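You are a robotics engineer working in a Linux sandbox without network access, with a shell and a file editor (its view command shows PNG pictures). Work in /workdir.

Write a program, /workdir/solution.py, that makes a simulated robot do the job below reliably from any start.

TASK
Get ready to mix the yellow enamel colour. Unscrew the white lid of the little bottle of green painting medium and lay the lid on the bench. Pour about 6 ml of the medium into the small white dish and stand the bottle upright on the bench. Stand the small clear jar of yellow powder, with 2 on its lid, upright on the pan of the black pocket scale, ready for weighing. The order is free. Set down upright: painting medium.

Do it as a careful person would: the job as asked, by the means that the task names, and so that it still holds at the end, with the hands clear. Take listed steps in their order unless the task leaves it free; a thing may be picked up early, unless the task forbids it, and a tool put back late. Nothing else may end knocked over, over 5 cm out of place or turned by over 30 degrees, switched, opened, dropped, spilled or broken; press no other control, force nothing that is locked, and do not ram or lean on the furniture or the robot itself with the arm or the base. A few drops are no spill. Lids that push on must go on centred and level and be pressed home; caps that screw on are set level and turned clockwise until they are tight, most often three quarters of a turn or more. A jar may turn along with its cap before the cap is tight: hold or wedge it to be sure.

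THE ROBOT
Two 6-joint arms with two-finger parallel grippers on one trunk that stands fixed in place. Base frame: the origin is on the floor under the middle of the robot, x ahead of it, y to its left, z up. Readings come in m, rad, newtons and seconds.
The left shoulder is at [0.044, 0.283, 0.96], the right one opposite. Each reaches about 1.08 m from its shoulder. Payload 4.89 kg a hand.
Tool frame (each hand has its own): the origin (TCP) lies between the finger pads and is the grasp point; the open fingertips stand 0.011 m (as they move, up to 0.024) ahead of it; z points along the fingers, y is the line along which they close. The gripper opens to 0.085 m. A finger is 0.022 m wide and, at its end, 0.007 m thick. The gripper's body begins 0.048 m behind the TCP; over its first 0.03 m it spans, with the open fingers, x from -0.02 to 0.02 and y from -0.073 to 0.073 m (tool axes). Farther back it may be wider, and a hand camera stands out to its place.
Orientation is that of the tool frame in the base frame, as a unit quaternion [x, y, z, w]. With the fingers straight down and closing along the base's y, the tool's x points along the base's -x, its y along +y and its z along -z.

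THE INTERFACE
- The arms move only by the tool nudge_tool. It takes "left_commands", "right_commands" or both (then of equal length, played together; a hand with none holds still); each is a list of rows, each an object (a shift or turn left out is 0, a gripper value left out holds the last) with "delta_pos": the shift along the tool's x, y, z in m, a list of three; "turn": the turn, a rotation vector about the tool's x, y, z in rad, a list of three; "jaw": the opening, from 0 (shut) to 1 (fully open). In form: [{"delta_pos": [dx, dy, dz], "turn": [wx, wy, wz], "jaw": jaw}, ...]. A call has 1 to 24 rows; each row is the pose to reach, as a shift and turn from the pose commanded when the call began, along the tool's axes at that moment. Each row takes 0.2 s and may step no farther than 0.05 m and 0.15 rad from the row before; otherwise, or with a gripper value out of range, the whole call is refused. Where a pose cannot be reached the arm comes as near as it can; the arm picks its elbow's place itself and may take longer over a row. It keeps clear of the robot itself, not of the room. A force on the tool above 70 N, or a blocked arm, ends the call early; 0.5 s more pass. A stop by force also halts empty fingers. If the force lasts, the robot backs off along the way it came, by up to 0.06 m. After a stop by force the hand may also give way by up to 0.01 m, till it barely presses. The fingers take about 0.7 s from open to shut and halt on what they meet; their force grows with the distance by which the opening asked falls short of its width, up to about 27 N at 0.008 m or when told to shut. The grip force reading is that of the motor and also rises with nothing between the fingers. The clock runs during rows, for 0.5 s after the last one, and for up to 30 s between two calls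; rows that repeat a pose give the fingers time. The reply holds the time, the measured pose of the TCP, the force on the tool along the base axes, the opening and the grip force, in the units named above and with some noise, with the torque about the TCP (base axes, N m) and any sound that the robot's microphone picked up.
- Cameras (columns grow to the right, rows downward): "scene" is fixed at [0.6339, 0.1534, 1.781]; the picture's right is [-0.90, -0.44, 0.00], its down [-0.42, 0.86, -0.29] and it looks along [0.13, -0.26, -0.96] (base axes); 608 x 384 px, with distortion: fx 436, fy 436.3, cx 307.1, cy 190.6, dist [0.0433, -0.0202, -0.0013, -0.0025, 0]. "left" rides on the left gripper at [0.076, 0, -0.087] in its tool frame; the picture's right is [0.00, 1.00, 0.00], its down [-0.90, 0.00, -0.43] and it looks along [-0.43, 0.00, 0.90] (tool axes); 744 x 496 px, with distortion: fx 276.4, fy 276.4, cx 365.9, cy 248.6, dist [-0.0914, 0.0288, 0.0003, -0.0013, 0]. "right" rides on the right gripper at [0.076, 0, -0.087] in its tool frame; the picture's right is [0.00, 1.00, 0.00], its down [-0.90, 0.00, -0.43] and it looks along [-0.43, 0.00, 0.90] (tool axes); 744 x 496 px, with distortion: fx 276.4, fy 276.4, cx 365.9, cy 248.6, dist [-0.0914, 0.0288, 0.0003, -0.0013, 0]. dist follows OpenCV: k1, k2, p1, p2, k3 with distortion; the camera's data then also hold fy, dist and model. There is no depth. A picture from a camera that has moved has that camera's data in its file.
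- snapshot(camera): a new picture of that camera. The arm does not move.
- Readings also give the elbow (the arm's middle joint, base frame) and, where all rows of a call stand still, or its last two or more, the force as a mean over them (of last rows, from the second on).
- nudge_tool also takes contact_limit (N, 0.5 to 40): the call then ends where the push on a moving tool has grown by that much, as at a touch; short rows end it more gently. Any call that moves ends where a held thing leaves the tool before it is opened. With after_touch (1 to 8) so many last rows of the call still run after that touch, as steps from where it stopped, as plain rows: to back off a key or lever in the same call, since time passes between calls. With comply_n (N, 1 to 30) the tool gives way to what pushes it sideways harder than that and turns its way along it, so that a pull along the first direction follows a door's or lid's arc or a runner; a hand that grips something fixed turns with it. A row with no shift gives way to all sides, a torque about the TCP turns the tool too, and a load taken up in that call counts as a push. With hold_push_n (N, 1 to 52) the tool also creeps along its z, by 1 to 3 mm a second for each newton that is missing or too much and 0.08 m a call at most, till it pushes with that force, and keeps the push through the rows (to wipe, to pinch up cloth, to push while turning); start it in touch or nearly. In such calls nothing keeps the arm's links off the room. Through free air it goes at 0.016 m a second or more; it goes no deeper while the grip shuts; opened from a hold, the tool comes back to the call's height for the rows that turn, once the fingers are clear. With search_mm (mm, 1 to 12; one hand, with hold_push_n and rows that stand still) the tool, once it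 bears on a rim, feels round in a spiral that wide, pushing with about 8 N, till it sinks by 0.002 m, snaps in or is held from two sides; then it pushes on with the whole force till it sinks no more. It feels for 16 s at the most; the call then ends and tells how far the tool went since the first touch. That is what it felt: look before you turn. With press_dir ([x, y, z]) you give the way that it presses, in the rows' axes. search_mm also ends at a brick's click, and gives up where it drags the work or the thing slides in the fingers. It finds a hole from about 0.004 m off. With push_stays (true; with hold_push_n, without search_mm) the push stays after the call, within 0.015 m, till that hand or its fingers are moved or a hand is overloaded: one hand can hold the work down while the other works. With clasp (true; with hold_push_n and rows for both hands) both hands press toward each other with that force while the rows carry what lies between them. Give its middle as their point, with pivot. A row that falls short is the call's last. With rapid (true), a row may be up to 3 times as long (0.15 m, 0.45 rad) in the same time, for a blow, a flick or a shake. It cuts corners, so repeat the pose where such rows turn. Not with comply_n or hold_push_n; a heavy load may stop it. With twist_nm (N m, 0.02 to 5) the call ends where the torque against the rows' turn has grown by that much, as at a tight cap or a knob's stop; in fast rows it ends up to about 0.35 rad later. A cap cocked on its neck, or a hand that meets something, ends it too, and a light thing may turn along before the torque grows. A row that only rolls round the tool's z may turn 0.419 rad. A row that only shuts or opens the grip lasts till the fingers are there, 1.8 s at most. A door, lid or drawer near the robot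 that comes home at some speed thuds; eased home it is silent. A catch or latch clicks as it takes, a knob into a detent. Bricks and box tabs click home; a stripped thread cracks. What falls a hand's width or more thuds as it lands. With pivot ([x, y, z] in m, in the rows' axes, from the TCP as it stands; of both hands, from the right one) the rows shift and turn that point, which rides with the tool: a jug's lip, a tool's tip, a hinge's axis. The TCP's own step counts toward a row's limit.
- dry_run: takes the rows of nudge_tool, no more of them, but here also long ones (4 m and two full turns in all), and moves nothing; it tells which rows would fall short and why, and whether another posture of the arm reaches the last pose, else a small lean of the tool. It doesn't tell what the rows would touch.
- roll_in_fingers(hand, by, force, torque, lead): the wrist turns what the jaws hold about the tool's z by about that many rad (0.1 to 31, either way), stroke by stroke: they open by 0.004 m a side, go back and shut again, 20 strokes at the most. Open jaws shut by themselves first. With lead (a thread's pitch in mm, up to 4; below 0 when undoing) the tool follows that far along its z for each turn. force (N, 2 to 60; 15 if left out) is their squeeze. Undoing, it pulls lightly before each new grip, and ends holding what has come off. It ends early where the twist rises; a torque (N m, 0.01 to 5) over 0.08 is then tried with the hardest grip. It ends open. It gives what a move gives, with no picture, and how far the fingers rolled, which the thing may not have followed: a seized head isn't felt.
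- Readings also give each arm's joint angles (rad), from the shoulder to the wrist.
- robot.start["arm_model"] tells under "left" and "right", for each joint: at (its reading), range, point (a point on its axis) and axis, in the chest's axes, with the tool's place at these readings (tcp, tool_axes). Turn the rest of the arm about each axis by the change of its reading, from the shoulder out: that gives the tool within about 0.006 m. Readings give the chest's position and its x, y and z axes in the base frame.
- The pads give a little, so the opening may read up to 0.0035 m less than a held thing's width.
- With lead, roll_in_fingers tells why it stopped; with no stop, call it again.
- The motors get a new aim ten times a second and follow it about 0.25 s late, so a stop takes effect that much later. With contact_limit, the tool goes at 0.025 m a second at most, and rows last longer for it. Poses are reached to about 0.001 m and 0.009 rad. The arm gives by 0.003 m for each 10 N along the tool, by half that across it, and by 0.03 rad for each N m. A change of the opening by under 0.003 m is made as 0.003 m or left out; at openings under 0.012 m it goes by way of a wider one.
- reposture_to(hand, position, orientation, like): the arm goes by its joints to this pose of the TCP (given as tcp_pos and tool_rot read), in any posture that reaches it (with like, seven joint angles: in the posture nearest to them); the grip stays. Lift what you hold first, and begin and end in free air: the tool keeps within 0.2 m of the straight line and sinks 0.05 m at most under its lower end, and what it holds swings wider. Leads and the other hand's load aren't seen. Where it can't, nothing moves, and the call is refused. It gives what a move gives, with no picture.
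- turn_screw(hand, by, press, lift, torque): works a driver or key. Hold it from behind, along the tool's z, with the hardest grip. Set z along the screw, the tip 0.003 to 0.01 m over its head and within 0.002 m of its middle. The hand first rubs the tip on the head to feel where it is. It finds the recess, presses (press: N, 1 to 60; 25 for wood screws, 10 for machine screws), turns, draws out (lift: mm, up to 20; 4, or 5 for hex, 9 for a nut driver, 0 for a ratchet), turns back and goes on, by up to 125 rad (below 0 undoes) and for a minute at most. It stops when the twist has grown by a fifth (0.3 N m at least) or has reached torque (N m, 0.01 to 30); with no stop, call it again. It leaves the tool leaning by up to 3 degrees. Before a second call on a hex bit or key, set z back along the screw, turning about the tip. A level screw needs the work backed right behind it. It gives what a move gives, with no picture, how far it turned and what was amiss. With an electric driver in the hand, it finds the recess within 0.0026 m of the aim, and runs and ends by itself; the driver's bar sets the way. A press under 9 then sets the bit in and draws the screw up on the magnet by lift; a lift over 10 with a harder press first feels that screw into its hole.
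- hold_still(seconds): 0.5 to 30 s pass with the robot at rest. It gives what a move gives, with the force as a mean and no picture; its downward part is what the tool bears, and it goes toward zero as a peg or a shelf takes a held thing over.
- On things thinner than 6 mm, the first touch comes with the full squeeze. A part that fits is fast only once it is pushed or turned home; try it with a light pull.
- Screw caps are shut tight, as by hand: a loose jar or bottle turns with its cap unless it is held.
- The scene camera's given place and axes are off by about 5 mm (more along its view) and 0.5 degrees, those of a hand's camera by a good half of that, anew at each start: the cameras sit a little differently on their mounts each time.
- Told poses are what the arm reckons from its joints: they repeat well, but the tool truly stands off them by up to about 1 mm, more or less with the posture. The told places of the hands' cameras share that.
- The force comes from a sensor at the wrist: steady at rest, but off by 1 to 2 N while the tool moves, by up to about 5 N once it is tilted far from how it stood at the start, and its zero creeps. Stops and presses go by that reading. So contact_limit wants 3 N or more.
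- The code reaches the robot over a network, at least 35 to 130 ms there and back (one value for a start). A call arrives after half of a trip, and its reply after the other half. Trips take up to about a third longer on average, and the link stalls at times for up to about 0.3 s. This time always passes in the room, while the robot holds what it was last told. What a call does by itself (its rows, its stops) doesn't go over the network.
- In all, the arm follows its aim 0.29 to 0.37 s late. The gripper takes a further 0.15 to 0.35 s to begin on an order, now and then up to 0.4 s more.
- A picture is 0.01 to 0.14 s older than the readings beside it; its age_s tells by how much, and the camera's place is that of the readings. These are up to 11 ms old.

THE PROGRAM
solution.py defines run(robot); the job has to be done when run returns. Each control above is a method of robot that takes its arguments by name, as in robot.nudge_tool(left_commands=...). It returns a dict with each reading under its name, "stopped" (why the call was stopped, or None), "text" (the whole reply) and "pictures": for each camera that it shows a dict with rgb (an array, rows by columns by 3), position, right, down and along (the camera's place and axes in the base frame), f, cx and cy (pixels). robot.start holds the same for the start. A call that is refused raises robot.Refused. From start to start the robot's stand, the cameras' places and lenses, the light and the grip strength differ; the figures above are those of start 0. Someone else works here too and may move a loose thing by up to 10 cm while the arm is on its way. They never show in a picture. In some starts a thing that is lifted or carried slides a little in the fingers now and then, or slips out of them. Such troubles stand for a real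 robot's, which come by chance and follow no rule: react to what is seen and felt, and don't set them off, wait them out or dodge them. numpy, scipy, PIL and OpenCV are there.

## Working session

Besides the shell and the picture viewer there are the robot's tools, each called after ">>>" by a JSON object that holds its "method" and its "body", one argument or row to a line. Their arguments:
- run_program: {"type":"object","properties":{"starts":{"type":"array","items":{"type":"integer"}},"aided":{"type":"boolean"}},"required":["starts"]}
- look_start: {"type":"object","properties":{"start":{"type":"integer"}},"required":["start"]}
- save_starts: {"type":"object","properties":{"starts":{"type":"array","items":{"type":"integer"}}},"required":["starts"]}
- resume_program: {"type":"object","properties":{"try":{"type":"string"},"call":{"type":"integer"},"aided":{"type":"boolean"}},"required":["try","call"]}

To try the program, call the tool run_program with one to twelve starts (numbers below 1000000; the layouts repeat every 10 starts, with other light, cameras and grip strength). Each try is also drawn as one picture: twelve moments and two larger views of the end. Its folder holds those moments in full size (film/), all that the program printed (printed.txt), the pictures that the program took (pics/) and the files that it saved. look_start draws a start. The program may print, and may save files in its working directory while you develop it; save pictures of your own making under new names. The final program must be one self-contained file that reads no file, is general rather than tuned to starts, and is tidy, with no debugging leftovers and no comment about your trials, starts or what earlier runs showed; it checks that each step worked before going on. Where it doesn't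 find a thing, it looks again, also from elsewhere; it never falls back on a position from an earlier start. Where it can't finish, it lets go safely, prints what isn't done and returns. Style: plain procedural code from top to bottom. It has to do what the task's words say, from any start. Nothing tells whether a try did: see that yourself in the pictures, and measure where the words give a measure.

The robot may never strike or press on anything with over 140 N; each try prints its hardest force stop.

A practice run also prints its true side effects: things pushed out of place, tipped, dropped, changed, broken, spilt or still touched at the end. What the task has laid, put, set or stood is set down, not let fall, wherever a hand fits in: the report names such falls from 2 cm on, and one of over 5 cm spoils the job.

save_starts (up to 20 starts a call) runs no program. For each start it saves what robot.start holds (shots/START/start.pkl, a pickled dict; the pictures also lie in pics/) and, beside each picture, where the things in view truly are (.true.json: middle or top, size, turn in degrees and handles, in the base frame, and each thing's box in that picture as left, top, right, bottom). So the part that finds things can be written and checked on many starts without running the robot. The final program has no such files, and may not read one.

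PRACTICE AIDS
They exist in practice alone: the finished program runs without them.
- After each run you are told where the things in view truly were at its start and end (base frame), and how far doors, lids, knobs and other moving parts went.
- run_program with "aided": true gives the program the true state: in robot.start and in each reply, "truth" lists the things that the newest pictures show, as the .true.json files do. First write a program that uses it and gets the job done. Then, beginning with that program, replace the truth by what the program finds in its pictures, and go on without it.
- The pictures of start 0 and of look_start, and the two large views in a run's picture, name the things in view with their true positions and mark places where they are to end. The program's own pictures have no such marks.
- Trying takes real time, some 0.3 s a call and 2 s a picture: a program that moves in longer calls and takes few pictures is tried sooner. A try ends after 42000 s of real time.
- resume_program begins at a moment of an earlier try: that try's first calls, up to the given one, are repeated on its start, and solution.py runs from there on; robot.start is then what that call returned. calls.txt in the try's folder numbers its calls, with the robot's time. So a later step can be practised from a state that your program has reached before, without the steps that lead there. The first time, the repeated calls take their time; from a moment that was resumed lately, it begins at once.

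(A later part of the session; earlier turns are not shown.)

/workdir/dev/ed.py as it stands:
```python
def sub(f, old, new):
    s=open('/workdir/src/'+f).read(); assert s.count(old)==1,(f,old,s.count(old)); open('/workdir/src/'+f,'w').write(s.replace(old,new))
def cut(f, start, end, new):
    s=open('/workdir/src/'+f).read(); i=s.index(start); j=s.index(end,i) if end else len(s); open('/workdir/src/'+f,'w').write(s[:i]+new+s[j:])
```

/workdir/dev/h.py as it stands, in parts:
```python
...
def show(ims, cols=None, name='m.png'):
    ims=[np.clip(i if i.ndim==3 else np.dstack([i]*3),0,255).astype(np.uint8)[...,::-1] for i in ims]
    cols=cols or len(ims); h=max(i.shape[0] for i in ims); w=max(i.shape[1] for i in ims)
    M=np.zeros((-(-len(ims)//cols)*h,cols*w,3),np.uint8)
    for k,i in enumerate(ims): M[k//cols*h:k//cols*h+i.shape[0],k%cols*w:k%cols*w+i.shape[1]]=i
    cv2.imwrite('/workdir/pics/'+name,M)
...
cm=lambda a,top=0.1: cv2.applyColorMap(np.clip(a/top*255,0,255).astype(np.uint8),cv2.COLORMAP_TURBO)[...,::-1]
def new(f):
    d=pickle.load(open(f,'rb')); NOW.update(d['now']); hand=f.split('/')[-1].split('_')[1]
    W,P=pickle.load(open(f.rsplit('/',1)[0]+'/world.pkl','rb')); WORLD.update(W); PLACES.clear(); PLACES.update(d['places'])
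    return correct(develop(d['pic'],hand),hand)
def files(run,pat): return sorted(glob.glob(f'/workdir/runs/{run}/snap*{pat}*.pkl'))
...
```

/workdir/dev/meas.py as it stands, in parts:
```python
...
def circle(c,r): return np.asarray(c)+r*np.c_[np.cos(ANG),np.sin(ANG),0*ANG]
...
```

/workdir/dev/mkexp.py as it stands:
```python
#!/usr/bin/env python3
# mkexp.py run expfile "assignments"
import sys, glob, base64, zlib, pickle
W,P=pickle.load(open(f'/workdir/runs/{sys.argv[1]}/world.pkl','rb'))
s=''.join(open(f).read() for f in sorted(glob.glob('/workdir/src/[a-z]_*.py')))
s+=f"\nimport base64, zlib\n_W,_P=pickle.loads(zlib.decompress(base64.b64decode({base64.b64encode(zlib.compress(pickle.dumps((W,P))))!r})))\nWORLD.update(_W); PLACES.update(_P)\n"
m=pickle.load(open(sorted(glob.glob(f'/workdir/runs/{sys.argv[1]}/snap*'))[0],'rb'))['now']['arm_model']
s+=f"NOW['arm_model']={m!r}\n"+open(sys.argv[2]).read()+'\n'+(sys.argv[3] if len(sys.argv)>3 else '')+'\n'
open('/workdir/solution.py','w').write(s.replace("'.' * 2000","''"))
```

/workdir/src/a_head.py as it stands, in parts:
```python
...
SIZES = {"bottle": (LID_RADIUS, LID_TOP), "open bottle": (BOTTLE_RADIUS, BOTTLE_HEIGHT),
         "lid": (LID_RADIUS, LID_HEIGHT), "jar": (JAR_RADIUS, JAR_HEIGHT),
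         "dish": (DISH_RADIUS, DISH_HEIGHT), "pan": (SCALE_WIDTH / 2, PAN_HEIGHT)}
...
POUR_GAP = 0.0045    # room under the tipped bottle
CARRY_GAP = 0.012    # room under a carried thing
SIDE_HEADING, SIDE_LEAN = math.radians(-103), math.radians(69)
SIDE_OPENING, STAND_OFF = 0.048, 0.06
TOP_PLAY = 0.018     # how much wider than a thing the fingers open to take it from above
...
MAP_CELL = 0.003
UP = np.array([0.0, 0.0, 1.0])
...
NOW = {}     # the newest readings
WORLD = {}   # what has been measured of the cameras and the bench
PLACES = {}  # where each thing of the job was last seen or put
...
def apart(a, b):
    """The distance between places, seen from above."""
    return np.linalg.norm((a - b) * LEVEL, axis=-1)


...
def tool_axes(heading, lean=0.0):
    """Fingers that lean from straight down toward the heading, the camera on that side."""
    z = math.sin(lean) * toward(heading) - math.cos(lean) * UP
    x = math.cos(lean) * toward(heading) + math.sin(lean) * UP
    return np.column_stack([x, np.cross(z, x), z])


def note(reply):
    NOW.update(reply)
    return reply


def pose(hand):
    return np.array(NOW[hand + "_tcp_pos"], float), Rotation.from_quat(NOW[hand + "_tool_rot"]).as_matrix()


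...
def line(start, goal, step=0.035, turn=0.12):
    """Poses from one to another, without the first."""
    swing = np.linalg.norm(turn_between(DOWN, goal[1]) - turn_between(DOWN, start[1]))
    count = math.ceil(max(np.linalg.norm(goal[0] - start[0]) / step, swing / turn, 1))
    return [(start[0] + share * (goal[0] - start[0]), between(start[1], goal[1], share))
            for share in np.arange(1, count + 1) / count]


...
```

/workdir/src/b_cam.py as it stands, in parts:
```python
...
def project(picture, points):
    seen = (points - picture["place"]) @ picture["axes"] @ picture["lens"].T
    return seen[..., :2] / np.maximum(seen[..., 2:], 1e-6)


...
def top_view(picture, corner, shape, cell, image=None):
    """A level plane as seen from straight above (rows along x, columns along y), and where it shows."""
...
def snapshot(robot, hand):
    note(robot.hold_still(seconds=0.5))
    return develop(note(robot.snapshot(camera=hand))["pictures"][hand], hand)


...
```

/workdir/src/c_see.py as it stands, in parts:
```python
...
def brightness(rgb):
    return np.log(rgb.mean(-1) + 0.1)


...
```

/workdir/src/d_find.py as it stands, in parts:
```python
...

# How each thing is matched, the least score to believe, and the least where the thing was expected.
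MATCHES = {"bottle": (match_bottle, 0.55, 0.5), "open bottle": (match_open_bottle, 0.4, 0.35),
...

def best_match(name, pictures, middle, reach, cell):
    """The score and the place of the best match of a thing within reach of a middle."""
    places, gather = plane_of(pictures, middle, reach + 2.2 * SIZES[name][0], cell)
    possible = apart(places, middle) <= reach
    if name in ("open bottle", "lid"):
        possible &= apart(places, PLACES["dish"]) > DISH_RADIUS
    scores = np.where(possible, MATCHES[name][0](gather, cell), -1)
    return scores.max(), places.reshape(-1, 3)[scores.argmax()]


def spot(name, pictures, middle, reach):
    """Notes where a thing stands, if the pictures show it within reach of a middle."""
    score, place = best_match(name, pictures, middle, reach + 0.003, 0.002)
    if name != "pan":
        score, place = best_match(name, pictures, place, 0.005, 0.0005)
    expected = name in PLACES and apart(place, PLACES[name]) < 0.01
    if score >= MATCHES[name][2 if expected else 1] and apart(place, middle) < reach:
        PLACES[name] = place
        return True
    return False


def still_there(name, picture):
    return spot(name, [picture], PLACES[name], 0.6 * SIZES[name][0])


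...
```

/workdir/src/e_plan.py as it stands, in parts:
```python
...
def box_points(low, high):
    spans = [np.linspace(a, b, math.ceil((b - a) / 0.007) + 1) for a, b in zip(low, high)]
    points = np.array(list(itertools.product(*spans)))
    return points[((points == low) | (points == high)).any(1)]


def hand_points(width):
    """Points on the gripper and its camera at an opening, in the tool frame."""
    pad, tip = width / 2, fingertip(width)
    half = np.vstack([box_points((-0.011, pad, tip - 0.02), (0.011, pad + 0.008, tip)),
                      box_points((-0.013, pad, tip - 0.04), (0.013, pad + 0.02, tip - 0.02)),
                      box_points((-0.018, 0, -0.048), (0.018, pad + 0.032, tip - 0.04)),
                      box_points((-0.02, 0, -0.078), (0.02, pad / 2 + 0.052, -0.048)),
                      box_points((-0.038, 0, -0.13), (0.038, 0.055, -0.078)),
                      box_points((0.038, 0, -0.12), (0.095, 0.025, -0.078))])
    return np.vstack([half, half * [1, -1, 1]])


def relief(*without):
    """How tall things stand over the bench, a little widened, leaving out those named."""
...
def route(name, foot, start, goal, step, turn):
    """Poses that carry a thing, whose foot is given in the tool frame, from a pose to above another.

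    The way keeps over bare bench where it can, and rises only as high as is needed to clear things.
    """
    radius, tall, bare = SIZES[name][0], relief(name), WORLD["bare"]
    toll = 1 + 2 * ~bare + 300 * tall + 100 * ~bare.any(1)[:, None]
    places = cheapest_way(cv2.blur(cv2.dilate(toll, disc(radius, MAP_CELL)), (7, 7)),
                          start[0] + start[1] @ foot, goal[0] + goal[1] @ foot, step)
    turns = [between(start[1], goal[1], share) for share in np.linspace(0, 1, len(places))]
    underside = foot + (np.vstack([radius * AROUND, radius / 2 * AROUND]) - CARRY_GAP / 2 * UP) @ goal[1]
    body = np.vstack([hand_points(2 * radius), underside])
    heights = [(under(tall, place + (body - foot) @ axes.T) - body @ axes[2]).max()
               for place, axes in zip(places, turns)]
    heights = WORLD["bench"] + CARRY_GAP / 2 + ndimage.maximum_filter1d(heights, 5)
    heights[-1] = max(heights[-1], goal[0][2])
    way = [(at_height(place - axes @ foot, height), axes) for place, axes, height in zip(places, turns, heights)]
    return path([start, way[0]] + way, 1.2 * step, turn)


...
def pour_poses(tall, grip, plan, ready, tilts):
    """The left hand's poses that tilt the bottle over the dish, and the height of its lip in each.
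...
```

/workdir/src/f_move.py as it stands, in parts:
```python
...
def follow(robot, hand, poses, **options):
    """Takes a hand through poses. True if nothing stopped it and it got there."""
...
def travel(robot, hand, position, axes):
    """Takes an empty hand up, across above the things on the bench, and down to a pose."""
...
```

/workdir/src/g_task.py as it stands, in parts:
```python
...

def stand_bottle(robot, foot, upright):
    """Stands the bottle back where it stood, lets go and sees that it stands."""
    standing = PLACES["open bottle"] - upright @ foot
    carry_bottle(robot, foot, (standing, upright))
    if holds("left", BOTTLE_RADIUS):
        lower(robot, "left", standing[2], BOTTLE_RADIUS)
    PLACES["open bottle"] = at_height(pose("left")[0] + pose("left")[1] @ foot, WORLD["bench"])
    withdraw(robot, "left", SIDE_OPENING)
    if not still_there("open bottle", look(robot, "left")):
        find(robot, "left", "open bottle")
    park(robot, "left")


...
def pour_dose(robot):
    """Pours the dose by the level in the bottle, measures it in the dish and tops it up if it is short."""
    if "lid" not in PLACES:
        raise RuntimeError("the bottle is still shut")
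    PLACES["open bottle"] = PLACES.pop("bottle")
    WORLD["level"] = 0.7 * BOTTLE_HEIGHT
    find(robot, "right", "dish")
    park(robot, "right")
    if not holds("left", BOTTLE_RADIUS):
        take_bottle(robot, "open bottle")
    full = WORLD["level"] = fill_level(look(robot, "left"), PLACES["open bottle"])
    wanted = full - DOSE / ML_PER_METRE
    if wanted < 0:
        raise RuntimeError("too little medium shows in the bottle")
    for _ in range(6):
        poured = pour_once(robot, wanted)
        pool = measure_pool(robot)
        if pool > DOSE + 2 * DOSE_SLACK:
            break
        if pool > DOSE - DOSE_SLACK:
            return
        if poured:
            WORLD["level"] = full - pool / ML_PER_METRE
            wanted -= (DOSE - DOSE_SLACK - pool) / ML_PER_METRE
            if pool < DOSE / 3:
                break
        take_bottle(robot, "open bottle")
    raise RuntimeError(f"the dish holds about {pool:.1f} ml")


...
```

```bash
cd /workdir; cut -c1-190 runs/022_start9/printed.txt | grep -v "^ *$"; for s in 8 14; do echo == $s; grep -v "OK\|pool_v\|^ *$" runs/022_start$s/printed.txt | cut -c1-190;  grep " pan \| dish " runs/022_start$s/printed.txt | head -9; done
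```

```text
61.8 #11 pan OK 0.62 [ 0.734  -0.33    0.7997] 12 0.5
61.8 #11 jar OK 0.71 [0.8305 0.1655 0.7997] 12 0.5
61.8 #11 bottle OK 0.79 [0.7495 0.029  0.7997] 12 0.5
61.8 #11 dish OK 0.83 [ 0.85   -0.111   0.7997] 12 0.5
61.8 attempt True
86.1 #12 jar OK 0.84 [0.832  0.1665 0.7997] 1 0.011099999999999999
90.4 #13 jar OK 0.72 [0.832  0.167  0.7997] 1 0.011099999999999999
  TRUTH 94.6 attempt>jar_onto_pan>shift_thing>take_from_above>set_opening | yellow powder jar [0.831 0.167 0.809] tilt 0 yaw -90.0 ['left'] [ 0.7 -0.1 17.2]
  TRUTH 104.8 attempt>jar_onto_pan>shift_thing>set_down>withdraw>set_opening | yellow powder jar [ 0.835 -0.044  0.809] tilt 0 yaw -120.0 [] 
115.4 #14 pan OK 0.64 [ 0.73   -0.33    0.7997] 1 0.028499999999999998
120.7 #15 jar OK 0.75 [ 0.8353 -0.0444  0.7997] 1 0.011099999999999999
127.0 #16 jar OK 0.81 [ 0.8343 -0.0449  0.7997] 1 0.011099999999999999
  TRUTH 131.2 attempt>jar_onto_pan>take_from_above>set_opening | yellow powder jar [ 0.835 -0.045  0.809] tilt 0 yaw -120.0 ['right'] [-0.9 -0.  17.6]
138.6 #17 pan OK 0.26 [ 0.728  -0.33    0.7997] 1 0.028499999999999998
  TRUTH 143.9 attempt>jar_onto_pan>set_down>withdraw>set_opening | yellow powder jar [ 0.731 -0.33   0.828] tilt 0 yaw -90.0 [] 
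148.0 #18 pan OK 0.50 [ 0.732  -0.332   0.7997] 1 0.028499999999999998
150.8 #19 jar OK 0.74 [ 0.7315 -0.3309  0.8187] 1 0.011099999999999999
154.2 attempt True
159.3 #20 bottle OK 0.85 [0.75   0.03   0.7997] 1 0.0096
167.0 #21 bottle OK 0.84 [0.75   0.0295 0.7997] 1 0.0096
  TRUTH 172.2 attempt>open_bottle>take_bottle>set_opening | painting medium bottle [0.75  0.03  0.825] tilt 0 yaw -90.0 ['left'] [ 5.1  0.1 12.7]
  TRUTH 240.1 attempt>open_bottle>unscrew>move | painting medium bottle lid [ 0.748 -0.001  0.866] tilt 0 yaw -50.0 ['right'] [ 0.9 -0.2 18.8]
  TRUTH 253.5 attempt>open_bottle>set_down>withdraw>set_opening | painting medium bottle lid [ 0.761 -0.207  0.805] tilt 0 yaw -164.0 [] 
258.1 #22 lid OK 0.89 [ 0.7604 -0.2074  0.7997] 1 0.0096
258.1 attempt True
261.1 #23 dish OK 0.90 [ 0.8495 -0.111   0.7997] 1 0.015
266.3 fill_level 37.5
267.4 fill_level 37.5
267.4 plan_pour (array([-104.9,  -96.9,  -92.9]), array([43.8, 68.9]))
  TRUTH 274.3 attempt>pour_dose>pour_once>carry_bottle | sky blue powder jar [0.884 0.045 0.809] tilt 0 yaw -93.0 [] 
275.3 fill_level 37.0
275.3 #26 dish OK 0.70 [ 0.849  -0.1115  0.7997] 1 0.015
  TRUTH 288.0 attempt>pour_dose>pour_once>stand_bottle>carry_bottle | maroon powder jar [0.846 0.048 0.809] tilt 0 yaw -99.0 [] 
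  TRUTH 288.0 attempt>pour_dose>pour_once>stand_bottle>carry_bottle | red powder jar [0.766 0.155 0.809] tilt 0 yaw -84.0 [] 
  TRUTH 291.9 attempt>pour_dose>pour_once>stand_bottle>withdraw>set_opening | painting medium bottle [0.751 0.028 0.825] tilt 0 yaw -88.0 [] 
  TRUTH 293.4 attempt>pour_dose>pour_once>stand_bottle>withdraw>move | red powder jar [0.765 0.16  0.809] tilt 0 yaw -84.0 [] 
  TRUTH 294.4 attempt>pour_dose>pour_once>stand_bottle | violet blue powder jar [0.88  0.084 0.809] tilt 0 yaw -86.0 [] 
294.4 #27 open bottle OK 0.43 [0.7488 0.0323 0.7997] 1 0.0084
304.1 #28 dish OK 0.80 [ 0.8495 -0.111   0.7997] 1 0.015
306.5 #29 dish OK 0.76 [ 0.85   -0.111   0.7997] 1 0.015
306.5 pool_volume 7.22
310.8 #30 dish OK 0.79 [ 0.8495 -0.1115  0.7997] 1 0.015
310.8 pool_volume 6.85
316.8 #31 dish OK 0.80 [ 0.8495 -0.111   0.7997] 1 0.015
316.8 pool_volume 7.60
321.0 attempt True
== 8
62.9 attempt True
  TRUTH 96.1 attempt>jar_onto_pan>shift_thing>take_from_above>set_opening | yellow powder jar [0.781 0.217 0.809] tilt 0 yaw -90.0 ['left'] [ 0.3 -0.5 16.9]
  TRUTH 106.6 attempt>jar_onto_pan>shift_thing>set_down>withdraw>set_opening | yellow powder jar [ 0.78  -0.001  0.809] tilt 0 yaw -120.0 [] 
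  TRUTH 132.5 attempt>jar_onto_pan>take_from_above>set_opening | yellow powder jar [ 0.779 -0.002  0.809] tilt 0 yaw -120.0 ['right'] [-1.5 -0.5 16.5]
  TRUTH 146.3 attempt>jar_onto_pan>set_down>withdraw>set_opening | yellow powder jar [ 0.683 -0.28   0.828] tilt 0 yaw -90.0 [] 
150.7 #18 pan NO 0.34 [ 0.656  -0.28    0.7992] 1 0.028499999999999998
163.5 attempt True
  TRUTH 181.5 attempt>open_bottle>take_bottle>set_opening | painting medium bottle [0.699 0.08  0.825] tilt 0 yaw -90.0 ['left'] [ 5.5  0.1 12.1]
  TRUTH 255.3 attempt>open_bottle>unscrew>move | painting medium bottle lid [0.697 0.05  0.866] tilt 1 yaw -49.0 ['right'] [-0.1  0.1 18.5]
  TRUTH 267.5 attempt>open_bottle>set_down>withdraw>set_opening | painting medium bottle lid [ 0.718 -0.099  0.805] tilt 0 yaw -163.0 [] 
272.5 attempt True
281.0 fill_level 37.8
282.3 fill_level 37.9
282.3 plan_pour (array([-95.2, -95.2, -95.2]), array([43.1, 68.6]))
  TRUTH 287.7 attempt>pour_dose>pour_once>carry_bottle | tan powder jar [0.829 0.055 0.809] tilt 0 yaw -96.0 [] 
  TRUTH 287.7 attempt>pour_dose>pour_once>carry_bottle | pink powder jar [0.776 0.062 0.809] tilt 0 yaw -93.0 [] 
  TRUTH 287.7 attempt>pour_dose>pour_once>carry_bottle | maroon powder jar [0.802 0.089 0.809] tilt 0 yaw -108.0 [] 
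288.8 fill_level 38.4
  TRUTH 301.6 attempt>pour_dose>pour_once>stand_bottle>carry_bottle | red powder jar [0.729 0.209 0.809] tilt 0 yaw -91.0 [] 
  TRUTH 306.2 attempt>pour_dose>pour_once>stand_bottle>withdraw>set_opening | painting medium bottle [0.699 0.08  0.825] tilt 0 yaw -88.0 [] 
  TRUTH 307.7 attempt>pour_dose>pour_once>stand_bottle>withdraw>move | red powder jar [0.73  0.218 0.809] tilt 0 yaw -91.0 [] 
  TRUTH 308.8 attempt>pour_dose>pour_once>stand_bottle | violet blue powder jar [0.843 0.134 0.809] tilt 0 yaw -85.0 [] 
336.6 attempt True
                                                                                                                                                                                              
62.9 #11 pan OK 0.64 [ 0.682  -0.28    0.7992] 12 0.5
62.9 #11 dish OK 0.87 [ 0.799  -0.06    0.7992] 12 0.5
117.0 #14 pan OK 0.58 [ 0.682  -0.28    0.7992] 1 0.028499999999999998
140.3 #17 pan OK 0.25 [ 0.678  -0.28    0.7992] 1 0.028499999999999998
150.7 #18 pan NO 0.34 [ 0.656  -0.28    0.7992] 1 0.028499999999999998
155.6 #19 pan OK 0.69 [ 0.68   -0.28    0.7992] 1 0.028499999999999998
275.5 #24 dish OK 0.90 [ 0.7995 -0.06    0.7992] 1 0.015
288.8 #27 dish OK 0.76 [ 0.7995 -0.0605  0.7992] 1 0.015
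318.9 #29 dish OK 0.71 [ 0.7995 -0.06    0.7992] 1 0.015
== 14
60.5 attempt True
  TRUTH 98.7 attempt>jar_onto_pan>take_from_above>set_opening | yellow powder jar [0.731 0.166 0.809] tilt 0 yaw -90.0 ['right'] [ 0.7 -0.2 17. ]
  TRUTH 115.1 attempt>jar_onto_pan>set_down>withdraw>set_opening | yellow powder jar [ 0.634 -0.331  0.828] tilt 0 yaw -90.0 [] 
124.7 attempt True
  TRUTH 142.6 attempt>open_bottle>take_bottle>set_opening | painting medium bottle [0.65  0.03  0.825] tilt 0 yaw -90.0 ['left'] [ 4.  -0.2 10.7]
  TRUTH 211.8 attempt>open_bottle>unscrew>move | painting medium bottle lid [0.646 0.001 0.868] tilt 0 yaw -49.0 ['right'] [-1.5  0.4 18.3]
  TRUTH 227.7 attempt>open_bottle>set_down>withdraw>set_opening | painting medium bottle lid [ 0.835 -0.072  0.805] tilt 0 yaw 168.0 [] 
233.3 attempt True
241.0 fill_level 36.3
242.2 fill_level 36.2
242.2 plan_pour (array([-95.2, -97.2, -95.2]), array([46.6, 69.9]))
  TRUTH 247.6 attempt>pour_dose>pour_once>carry_bottle | tan powder jar [0.779 0.006 0.809] tilt 0 yaw -94.0 [] 
  TRUTH 247.6 attempt>pour_dose>pour_once>carry_bottle | pink powder jar [0.726 0.011 0.809] tilt 0 yaw -95.0 [] 
  TRUTH 247.6 attempt>pour_dose>pour_once>carry_bottle | maroon powder jar [0.755 0.035 0.809] tilt 0 yaw -117.0 [] 
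248.6 fill_level 36.1
  TRUTH 261.0 attempt>pour_dose>pour_once>stand_bottle>carry_bottle | maroon powder jar [0.711 0.039 0.809] tilt 0 yaw -92.0 [] 
  TRUTH 261.0 attempt>pour_dose>pour_once>stand_bottle>carry_bottle | pink powder jar [0.71  0.001 0.809] tilt 0 yaw -76.0 [] 
  TRUTH 261.0 attempt>pour_dose>pour_once>stand_bottle>carry_bottle | red powder jar [0.73  0.098 0.809] tilt 0 yaw -100.0 [] 
  TRUTH 266.2 attempt>pour_dose>pour_once>stand_bottle>withdraw>set_opening | painting medium bottle [0.65  0.03  0.825] tilt 0 yaw -90.0 [] 
295.1 attempt True
                                                                                                                                                                                              
60.5 #11 pan OK 0.57 [ 0.634  -0.33    0.7997] 12 0.5
60.5 #11 dish OK 0.88 [ 0.751  -0.1115  0.7997] 12 0.5
83.9 #12 pan OK 0.58 [ 0.634  -0.332   0.7997] 1 0.028499999999999998
109.7 #15 pan OK 0.23 [ 0.628  -0.33    0.7997] 1 0.028499999999999998
119.3 #16 pan OK 0.29 [ 0.626  -0.332   0.7997] 1 0.028499999999999998
236.1 #21 dish OK 0.90 [ 0.7515 -0.111   0.7997] 1 0.015
248.6 #24 dish OK 0.79 [ 0.75   -0.112   0.7997] 1 0.015
278.5 #26 dish OK 0.74 [ 0.7515 -0.111   0.7997] 1 0.015
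280.9 #27 dish OK 0.74 [ 0.751  -0.1105  0.7997] 1 0.015
```

View /workdir/runs/022_start9/film.png

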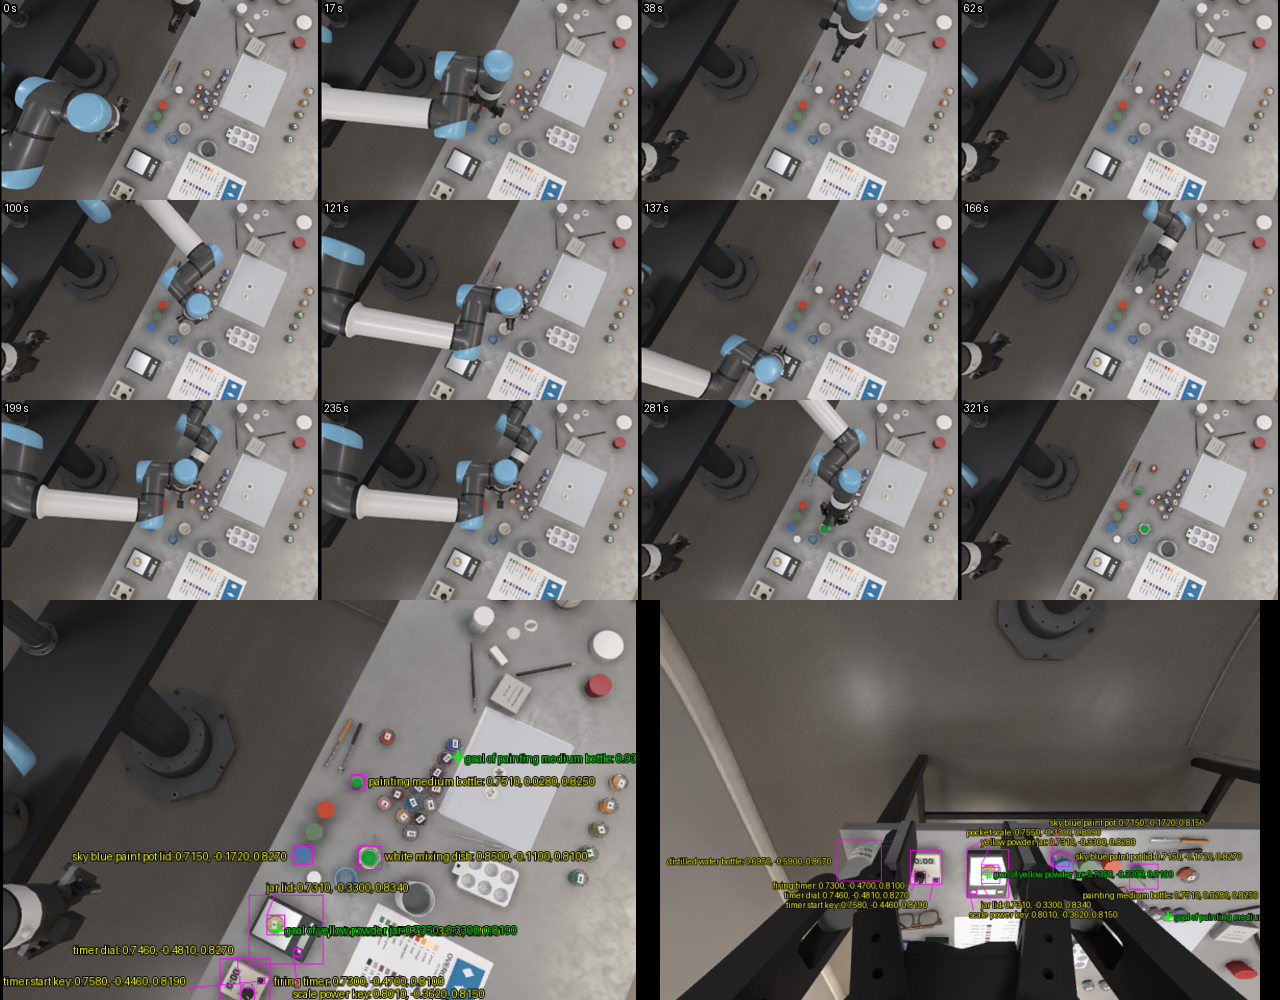

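```bash
cd /workdir; grep -n "267\.\|274\." runs/022_start9/calls.txt; cat > dev/x2.py <<'E'
def _run(robot):
    note(robot.start)
    B = PLACES['open bottle'] = np.array([0.75, 0.0295, 0.7997])
    position, upright = pose("left"); foot = (B - position) @ upright
    travel(robot, 'right', np.array([0.64, 0.0, 0.83]), tool_axes(math.radians(35), math.radians(-0)))
    travel(robot, 'right', np.array([0.66, 0.03, 0.86]), tool_axes(math.radians(200), math.radians(-40)))
    snapshot(robot, 'right')
    tall = relief("open bottle", "dish"); ready = math.radians(43.8); plan = np.radians([-104.9, -96.9, -92.9])
    way = route('open bottle', foot, pose('left'), pour_poses(tall, (foot, upright), plan, ready, [0, ready])[0][0], 0.01, 0.06)
    for i in range(0, len(way), 4):
        follow(robot, 'left', way[i:i + 4]); snapshot(robot, 'right'); print(pose('left')[0], way[i:i + 4][-1][0], NOW['left_wrist_force'])
E
sed -i '/0.64, 0.0, 0.83/d' dev/x2.py; sed -i "s/s.replace(\"'.' \* 2000\",\"''\")/s.replace(\"' ' * 2000\",\"''\")/" dev/mkexp.py; python3 dev/mkexp.py 022_start9 dev/x2.py
```

```text
141:141 267.4 s hold_still
142:142 267.5 s snapshot
143:143 274.3 s nudge_tool
```

```bash
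cd /workdir; sed -i 's/np.array(\[0.66, 0.03, 0.86\])/np.array([0.645, 0.05, 0.825])/; s/math.radians(-40)/math.radians(-45)/; s/math.radians(200)/math.radians(185)/' dev/x2.py; python3 dev/mkexp.py 022_start9 dev/x2.py; tail -14 solution.py | cut -c1-160
```

```text
WORLD.update(_W); PLACES.update(_P)
NOW['arm_model']={'left': {'at': [0.12392, 0.281, 0.0, 1.42785, 1.7085, 1.56975, 0.12374], 'range': [[-2.96706, 2.96706], [-1.65806, 1.95477], [0.0, 0.0], [0.03
def _run(robot):
    note(robot.start)
    B = PLACES['open bottle'] = np.array([0.75, 0.0295, 0.7997])
    position, upright = pose("left"); foot = (B - position) @ upright
    travel(robot, 'right', np.array([0.645, 0.05, 0.825]), tool_axes(math.radians(185), math.radians(-45)))
    snapshot(robot, 'right')
    tall = relief("open bottle", "dish"); ready = math.radians(43.8); plan = np.radians([-104.9, -96.9, -92.9])
    way = route('open bottle', foot, pose('left'), pour_poses(tall, (foot, upright), plan, ready, [0, ready])[0][0], 0.01, 0.06)
    for i in range(0, len(way), 4):
        follow(robot, 'left', way[i:i + 4]); snapshot(robot, 'right'); print(pose('left')[0], way[i:i + 4][-1][0], NOW['left_wrist_force'])
```

>>> {"method": "resume_program", "body": {
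  "try": "022_start9",
  "call": 142,
  "aided": true
}}

```text
start 9: the program ran to its end; ended at 286 s after 18 calls; force stops 0; side effects: medium is still touched; picture: runs/023_start9/film.png
truly, at the start (base frame, m): painting medium bottle middle [0.75, 0.03, 0.825], turned -90.0 degrees; white mixing dish middle [0.85, -0.11, 0.81], turned -90.0 degrees; work bench top [0.93, 0.2, 0.8], turned -90.0 degrees; yellow powder jar middle [0.831, 0.167, 0.809], turned -90.0 degrees; scale pan top [0.735, -0.33, 0.819], turned -90.0 degrees; mixing spatula middle [0.668, 0.097, 0.804], turned -92.0 degrees; sky blue paint pot lid middle [0.715, -0.172, 0.827], turned -90.0 degrees; powder spoon middle [0.7, 0.101, 0.803], turned -86.0 degrees; leaf green paint pot lid middle [0.715, -0.116, 0.827], turned -90.0 degrees; sky blue paint pot middle [0.715, -0.172, 0.815], turned -90.0 degrees; painting medium bottle lid middle [0.75, 0.03, 0.846], turned -90.0 degrees; leaf green paint pot middle [0.715, -0.116, 0.815], turned -90.0 degrees; red paint pot lid middle [0.715, -0.06, 0.827], turned -90.0 degrees; jar lid middle [0.831, 0.167, 0.815], turned -90.0 degrees; red paint pot middle [0.715, -0.06, 0.815], turned -90.0 degrees; jar lid middle [0.831, 0.09, 0.815], turned -90.0 degrees
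truly, at the end (base frame, m): painting medium bottle middle [0.863, -0.057, 0.842], turned -92.0 degrees; white mixing dish middle [0.85, -0.11, 0.81], turned -90.0 degrees; yellow powder jar middle [0.731, -0.33, 0.828], turned -90.0 degrees; scale pan top [0.735, -0.33, 0.819], turned -90.0 degrees; jar lid middle [0.909, -0.019, 0.815], turned -90.0 degrees; jar lid middle [0.877, 0.009, 0.815], turned -90.0 degrees; grey powder jar middle [0.909, -0.019, 0.809], turned -90.0 degrees; tan powder jar middle [0.877, 0.009, 0.809], turned -90.0 degrees; jar lid middle [0.827, 0.016, 0.815], turned -91.0 degrees; pink powder jar middle [0.827, 0.016, 0.809], turned -91.0 degrees; mixing spatula middle [0.668, 0.097, 0.804], turned -92.0 degrees; jar lid middle [0.914, 0.021, 0.815], turned -90.0 degrees; black powder jar middle [0.914, 0.021, 0.809], turned -90.0 degrees; jar lid middle [0.885, 0.045, 0.815], turned -89.0 degrees; jar lid middle [0.847, 0.048, 0.815], turned -97.0 degrees; powder spoon middle [0.7, 0.101, 0.803], turned -86.0 degrees
truly, parts that move: scale tare key slides from 0 (shut) to 2 (open) mm: -0 at the start, -0 to -0 on the way, -0 at the end; scale power key slides from 0 (shut) to 2 (open) mm: -0 at the start, -0 to -0 on the way, -0 at the end; timer start key slides from 0 (shut) to 2 (open) mm: -0 at the start, -0 to -0 on the way, -0 at the end; timer dial turns from 0 (shut) to 300 (open) degrees: 0 at the start, 0 to 0 on the way, 0 at the end
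[0.755  0.0359 0.8365] [0.75563318 0.0357192  0.836638  ] [-1.9, -3.9, -4.1]
[0.7752 0.0058 0.8371] [0.77519957 0.00595451 0.83695218] [-1.7, -3.8, -4.4]
  TRUTH 279.9 _run | maroon powder jar [0.844 0.051 0.809] tilt 0 yaw -93.0 [] 
[ 0.8002 -0.0199  0.8386] [ 0.8000262  -0.01954176  0.83844378] [-2.0, -4.3, -4.5]
  TRUTH 282.5 _run | maroon powder jar [0.847 0.048 0.809] tilt 0 yaw -97.0 [] 
[ 0.8338 -0.0282  0.8384] [ 0.83356577 -0.0285385   0.83855837] [-2.3, -4.3, -3.1]
[ 0.865  -0.0431  0.8412] [ 0.86523684 -0.04272952  0.84093629] [-1.6, -4.4, -4.6]
 END 286.2 []
```

```bash
cd /workdir; cat > dev/v5.py <<'E'
exec(open('/workdir/dev/h.py').read())
ims=[]
for k in ('000','002','003'):
    p=new(files('023_start9',k)[0]); q,a=pose('left')
    im=cv2.resize((p['rgb']**0.6*150),None,fx=3,fy=3,interpolation=2)
    pts=hand_points(0.028); pts=pts[(pts[:,0]<-0.01)&((abs(pts[:,1])<1e-6)|(pts[:,2]>-0.048)&(abs(abs(pts[:,1])-0.014)<0.001))]
    for u in project(p,q+pts@a.T): cv2.circle(im,tuple((u*3+1).astype(int).tolist()),1,(255,255,0),-1)
    u,v=(project(p,q-0.08*a[:,2])*3).astype(int); ims.append(im[max(v-150,0):v+230,max(u-500,0):u+500])
show(ims,1)
E
python3 dev/v5.py
```

```text
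(no output)
```

View /workdir/pics/m.png

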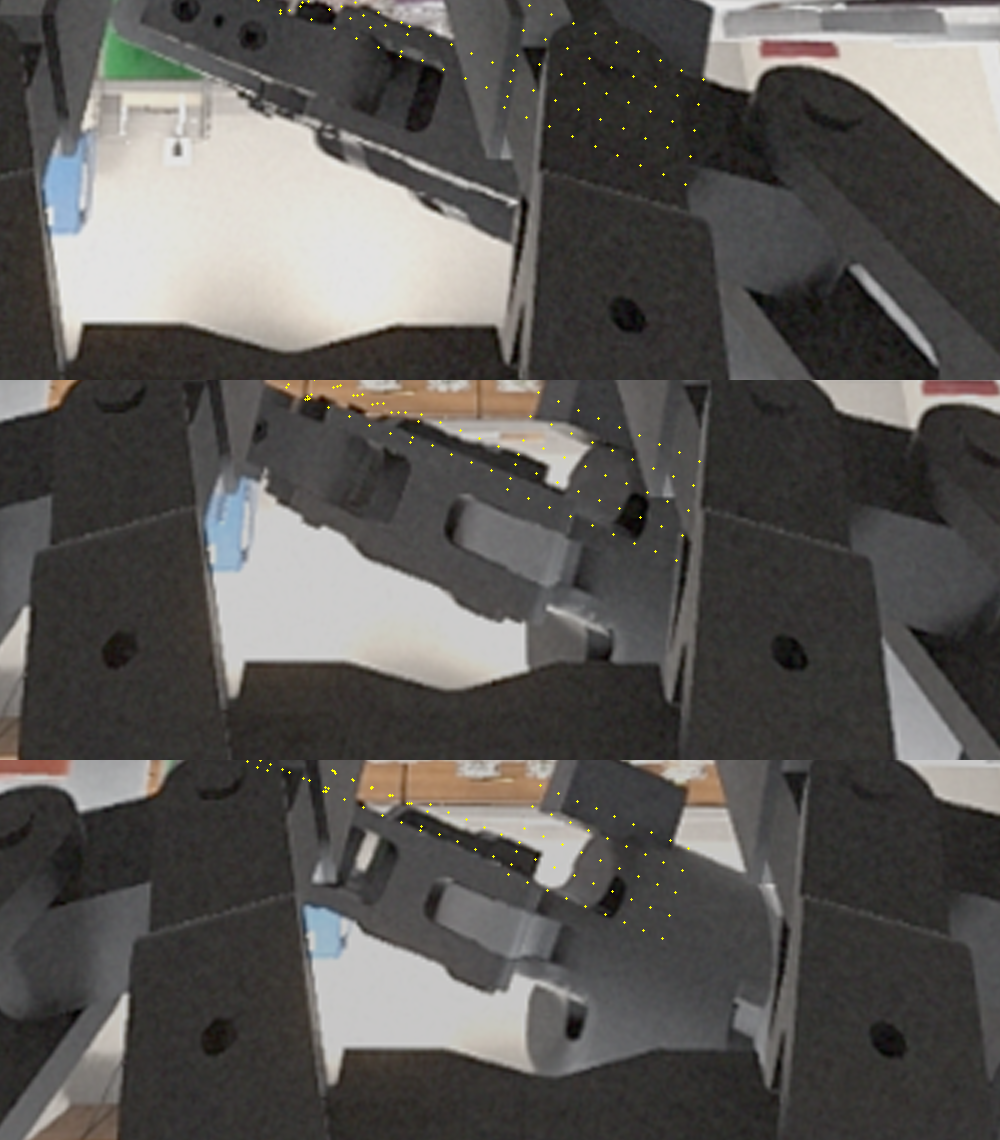

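```bash
cd /workdir; cat > dev/v5.py <<'E'
exec(open('/workdir/dev/h.py').read())
ims=[]
for k in ('003','005'):
    p=new(files('023_start9',k)[0]); q,a=pose('left'); print((p['place']-q)@a)
    X,Z=np.meshgrid(np.arange(0.11,-0.08,-0.0004),np.arange(-0.26,0.04,0.0004),indexing='ij')
    u=project(p,q+np.dstack([X,0*X,Z])@a.T).astype(np.float32)
    im=cv2.remap((p['rgb']**0.6*170).astype(np.float32),u[...,0],u[...,1],2)
    for x in np.arange(-0.08,0.11,0.02):
        r=int((0.11-x)/0.0004); cv2.line(im,(0,r),(750,r),(255,255,0) if abs(x)<1e-6 else (90,130,130),1); cv2.putText(im,f'{x*1000:.0f}',(0,r),0,0.4,(255,255,0),1)
    for z in np.arange(-0.24,0.04,0.02):
        c=int((z+0.26)/0.0004); cv2.line(im,(c,0),(c,475),(90,130,130),1); cv2.putText(im,f'{z*1000:.0f}',(c,10),0,0.35,(255,255,0),1)
    ims.append(im)
show(ims,1)
E
python3 dev/v5.py
```

```text
[-0.0146  0.2723 -0.0268]
[-0.0224  0.3398 -0.0362]
```

View /workdir/pics/m.png

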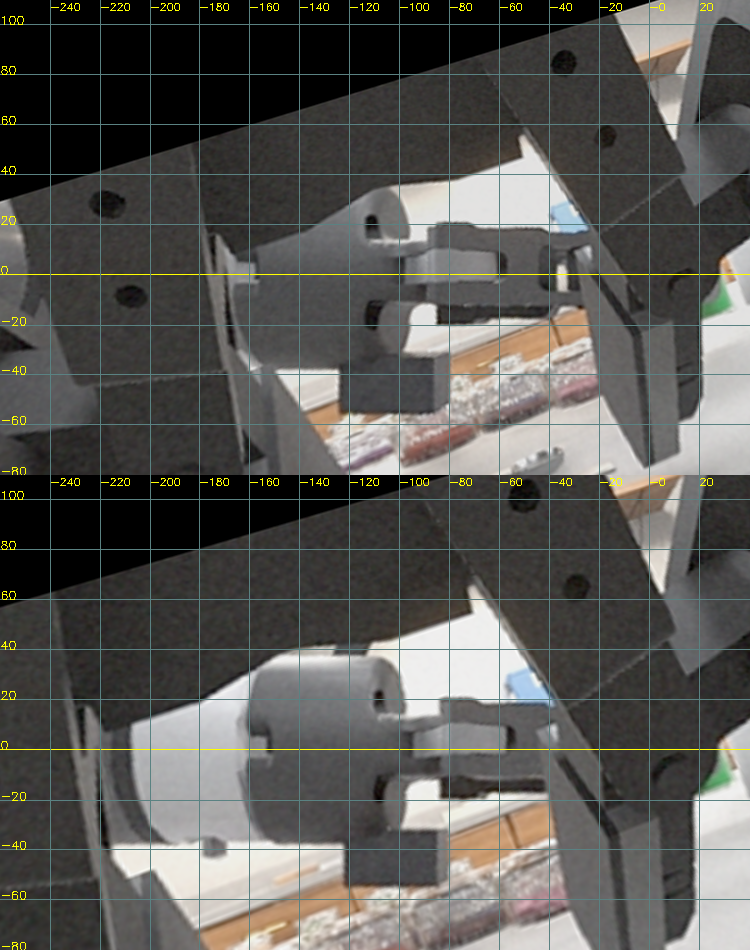

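```bash
cd /workdir; python3 - <<'E'
exec(open('/workdir/dev/ed.py').read())
cut('e_plan.py','                      box_points((-0.02, 0, -0.078)','    return np.vstack([half','''                      box_points((-0.02, 0, -0.09), (0.02, pad / 2 + 0.052, -0.048)),
                      box_points((-0.038, 0, -0.15), (0.038, 0.04, -0.09)),
                      box_points((-0.055, 0, -0.12), (-0.038, 0.016, -0.082)),
                      box_points((0.038, 0, -0.12), (0.095, 0.025, -0.078))])
''')
sub('a_head.py','CARRY_GAP = 0.012    # room under a carried thing\n','CARRY_GAP = 0.012    # room under a carried thing\nHAND_GAP = 0.008     # room under the hand that carries it\n')
sub('e_plan.py','- CARRY_GAP / 2 * UP)','- (CARRY_GAP - HAND_GAP) * UP)')
sub('e_plan.py','WORLD["bench"] + CARRY_GAP / 2 +','WORLD["bench"] + HAND_GAP +')
cut('d_find.py','def spot','def still_there','''def spot(name, pictures, middle, reach):
    """Whether the pictures show a thing within reach of a middle. Notes its place if they show it well."""
    score, place = best_match(name, pictures, middle, reach + 0.003, 0.002)
    if name != "pan":
        score, place = best_match(name, pictures, place, 0.005, 0.0005)
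    _, sure, faint = MATCHES[name]
    if score >= sure and apart(place, middle) < reach:
        PLACES[name] = place
        return True
    return score >= faint and name in PLACES and apart(place, PLACES[name]) < 0.25 * SIZES[name][0]


''')
cut('d_find.py','# How each thing','def best_match','''# How each thing is matched, the score that finds it, and the score that confirms it where it is partly hidden.
MATCHES = {"bottle": (match_bottle, 0.55, 0.5), "open bottle": (match_open_bottle, 0.45, 0.3),
           "lid": (match_lid, 0.55, 0.45), "jar": (match_jar, 0.35, 0.25),
           "dish": (match_dish, 0.6, 0.42), "pan": (match_pan, 0.45, 0.16)}


''')
sub('g_task.py','''    stand_bottle(robot, foot, upright)
    if plan''','''    if poured:
        WORLD["level"] = wanted
    stand_bottle(robot, foot, upright)
    if plan''')
E
cat > dev/v10.py <<'E'
exec(open('/workdir/dev/h.py').read())
ims=[]
for r in sys.argv[1:]:
    ps=[new(f) for f in files(r,'survey')[:12]]
    corner, shape = WORLD["grid"][0, 0], WORLD["grid"].shape[:2]
    greys=[brightness(cv2.GaussianBlur(p['rgb'],(0,0),1.2)) for p in ps]
    hs=np.arange(0,0.14,0.004); C=[]
    for h in hs:
        views,shows=map(np.array,zip(*(top_view(p,corner+h*UP,shape,MAP_CELL,g) for p,g in zip(ps,greys))))
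        s=np.gradient(views,axis=1)+1j*np.gradient(views,axis=2)
        c=abs((s/(abs(s)+0.03)*shows).sum(0))/np.maximum(shows.sum(0),6)
        C.append(cv2.blur(c**2,(5,5)))
    C=np.array(C); best=hs[C.argmax(0)]; m=np.sqrt(C.max(0))
    for th in (0.3,0.4):
        im=cm(best*(m>th)).copy(); ims.append(cv2.resize(im[30:220,20:300],None,fx=1.7,fy=1.7,interpolation=0))
show(ims,2)
E
python3 dev/v10.py 022_start8 022_start9 022_start14
```

```text
(no output)
```

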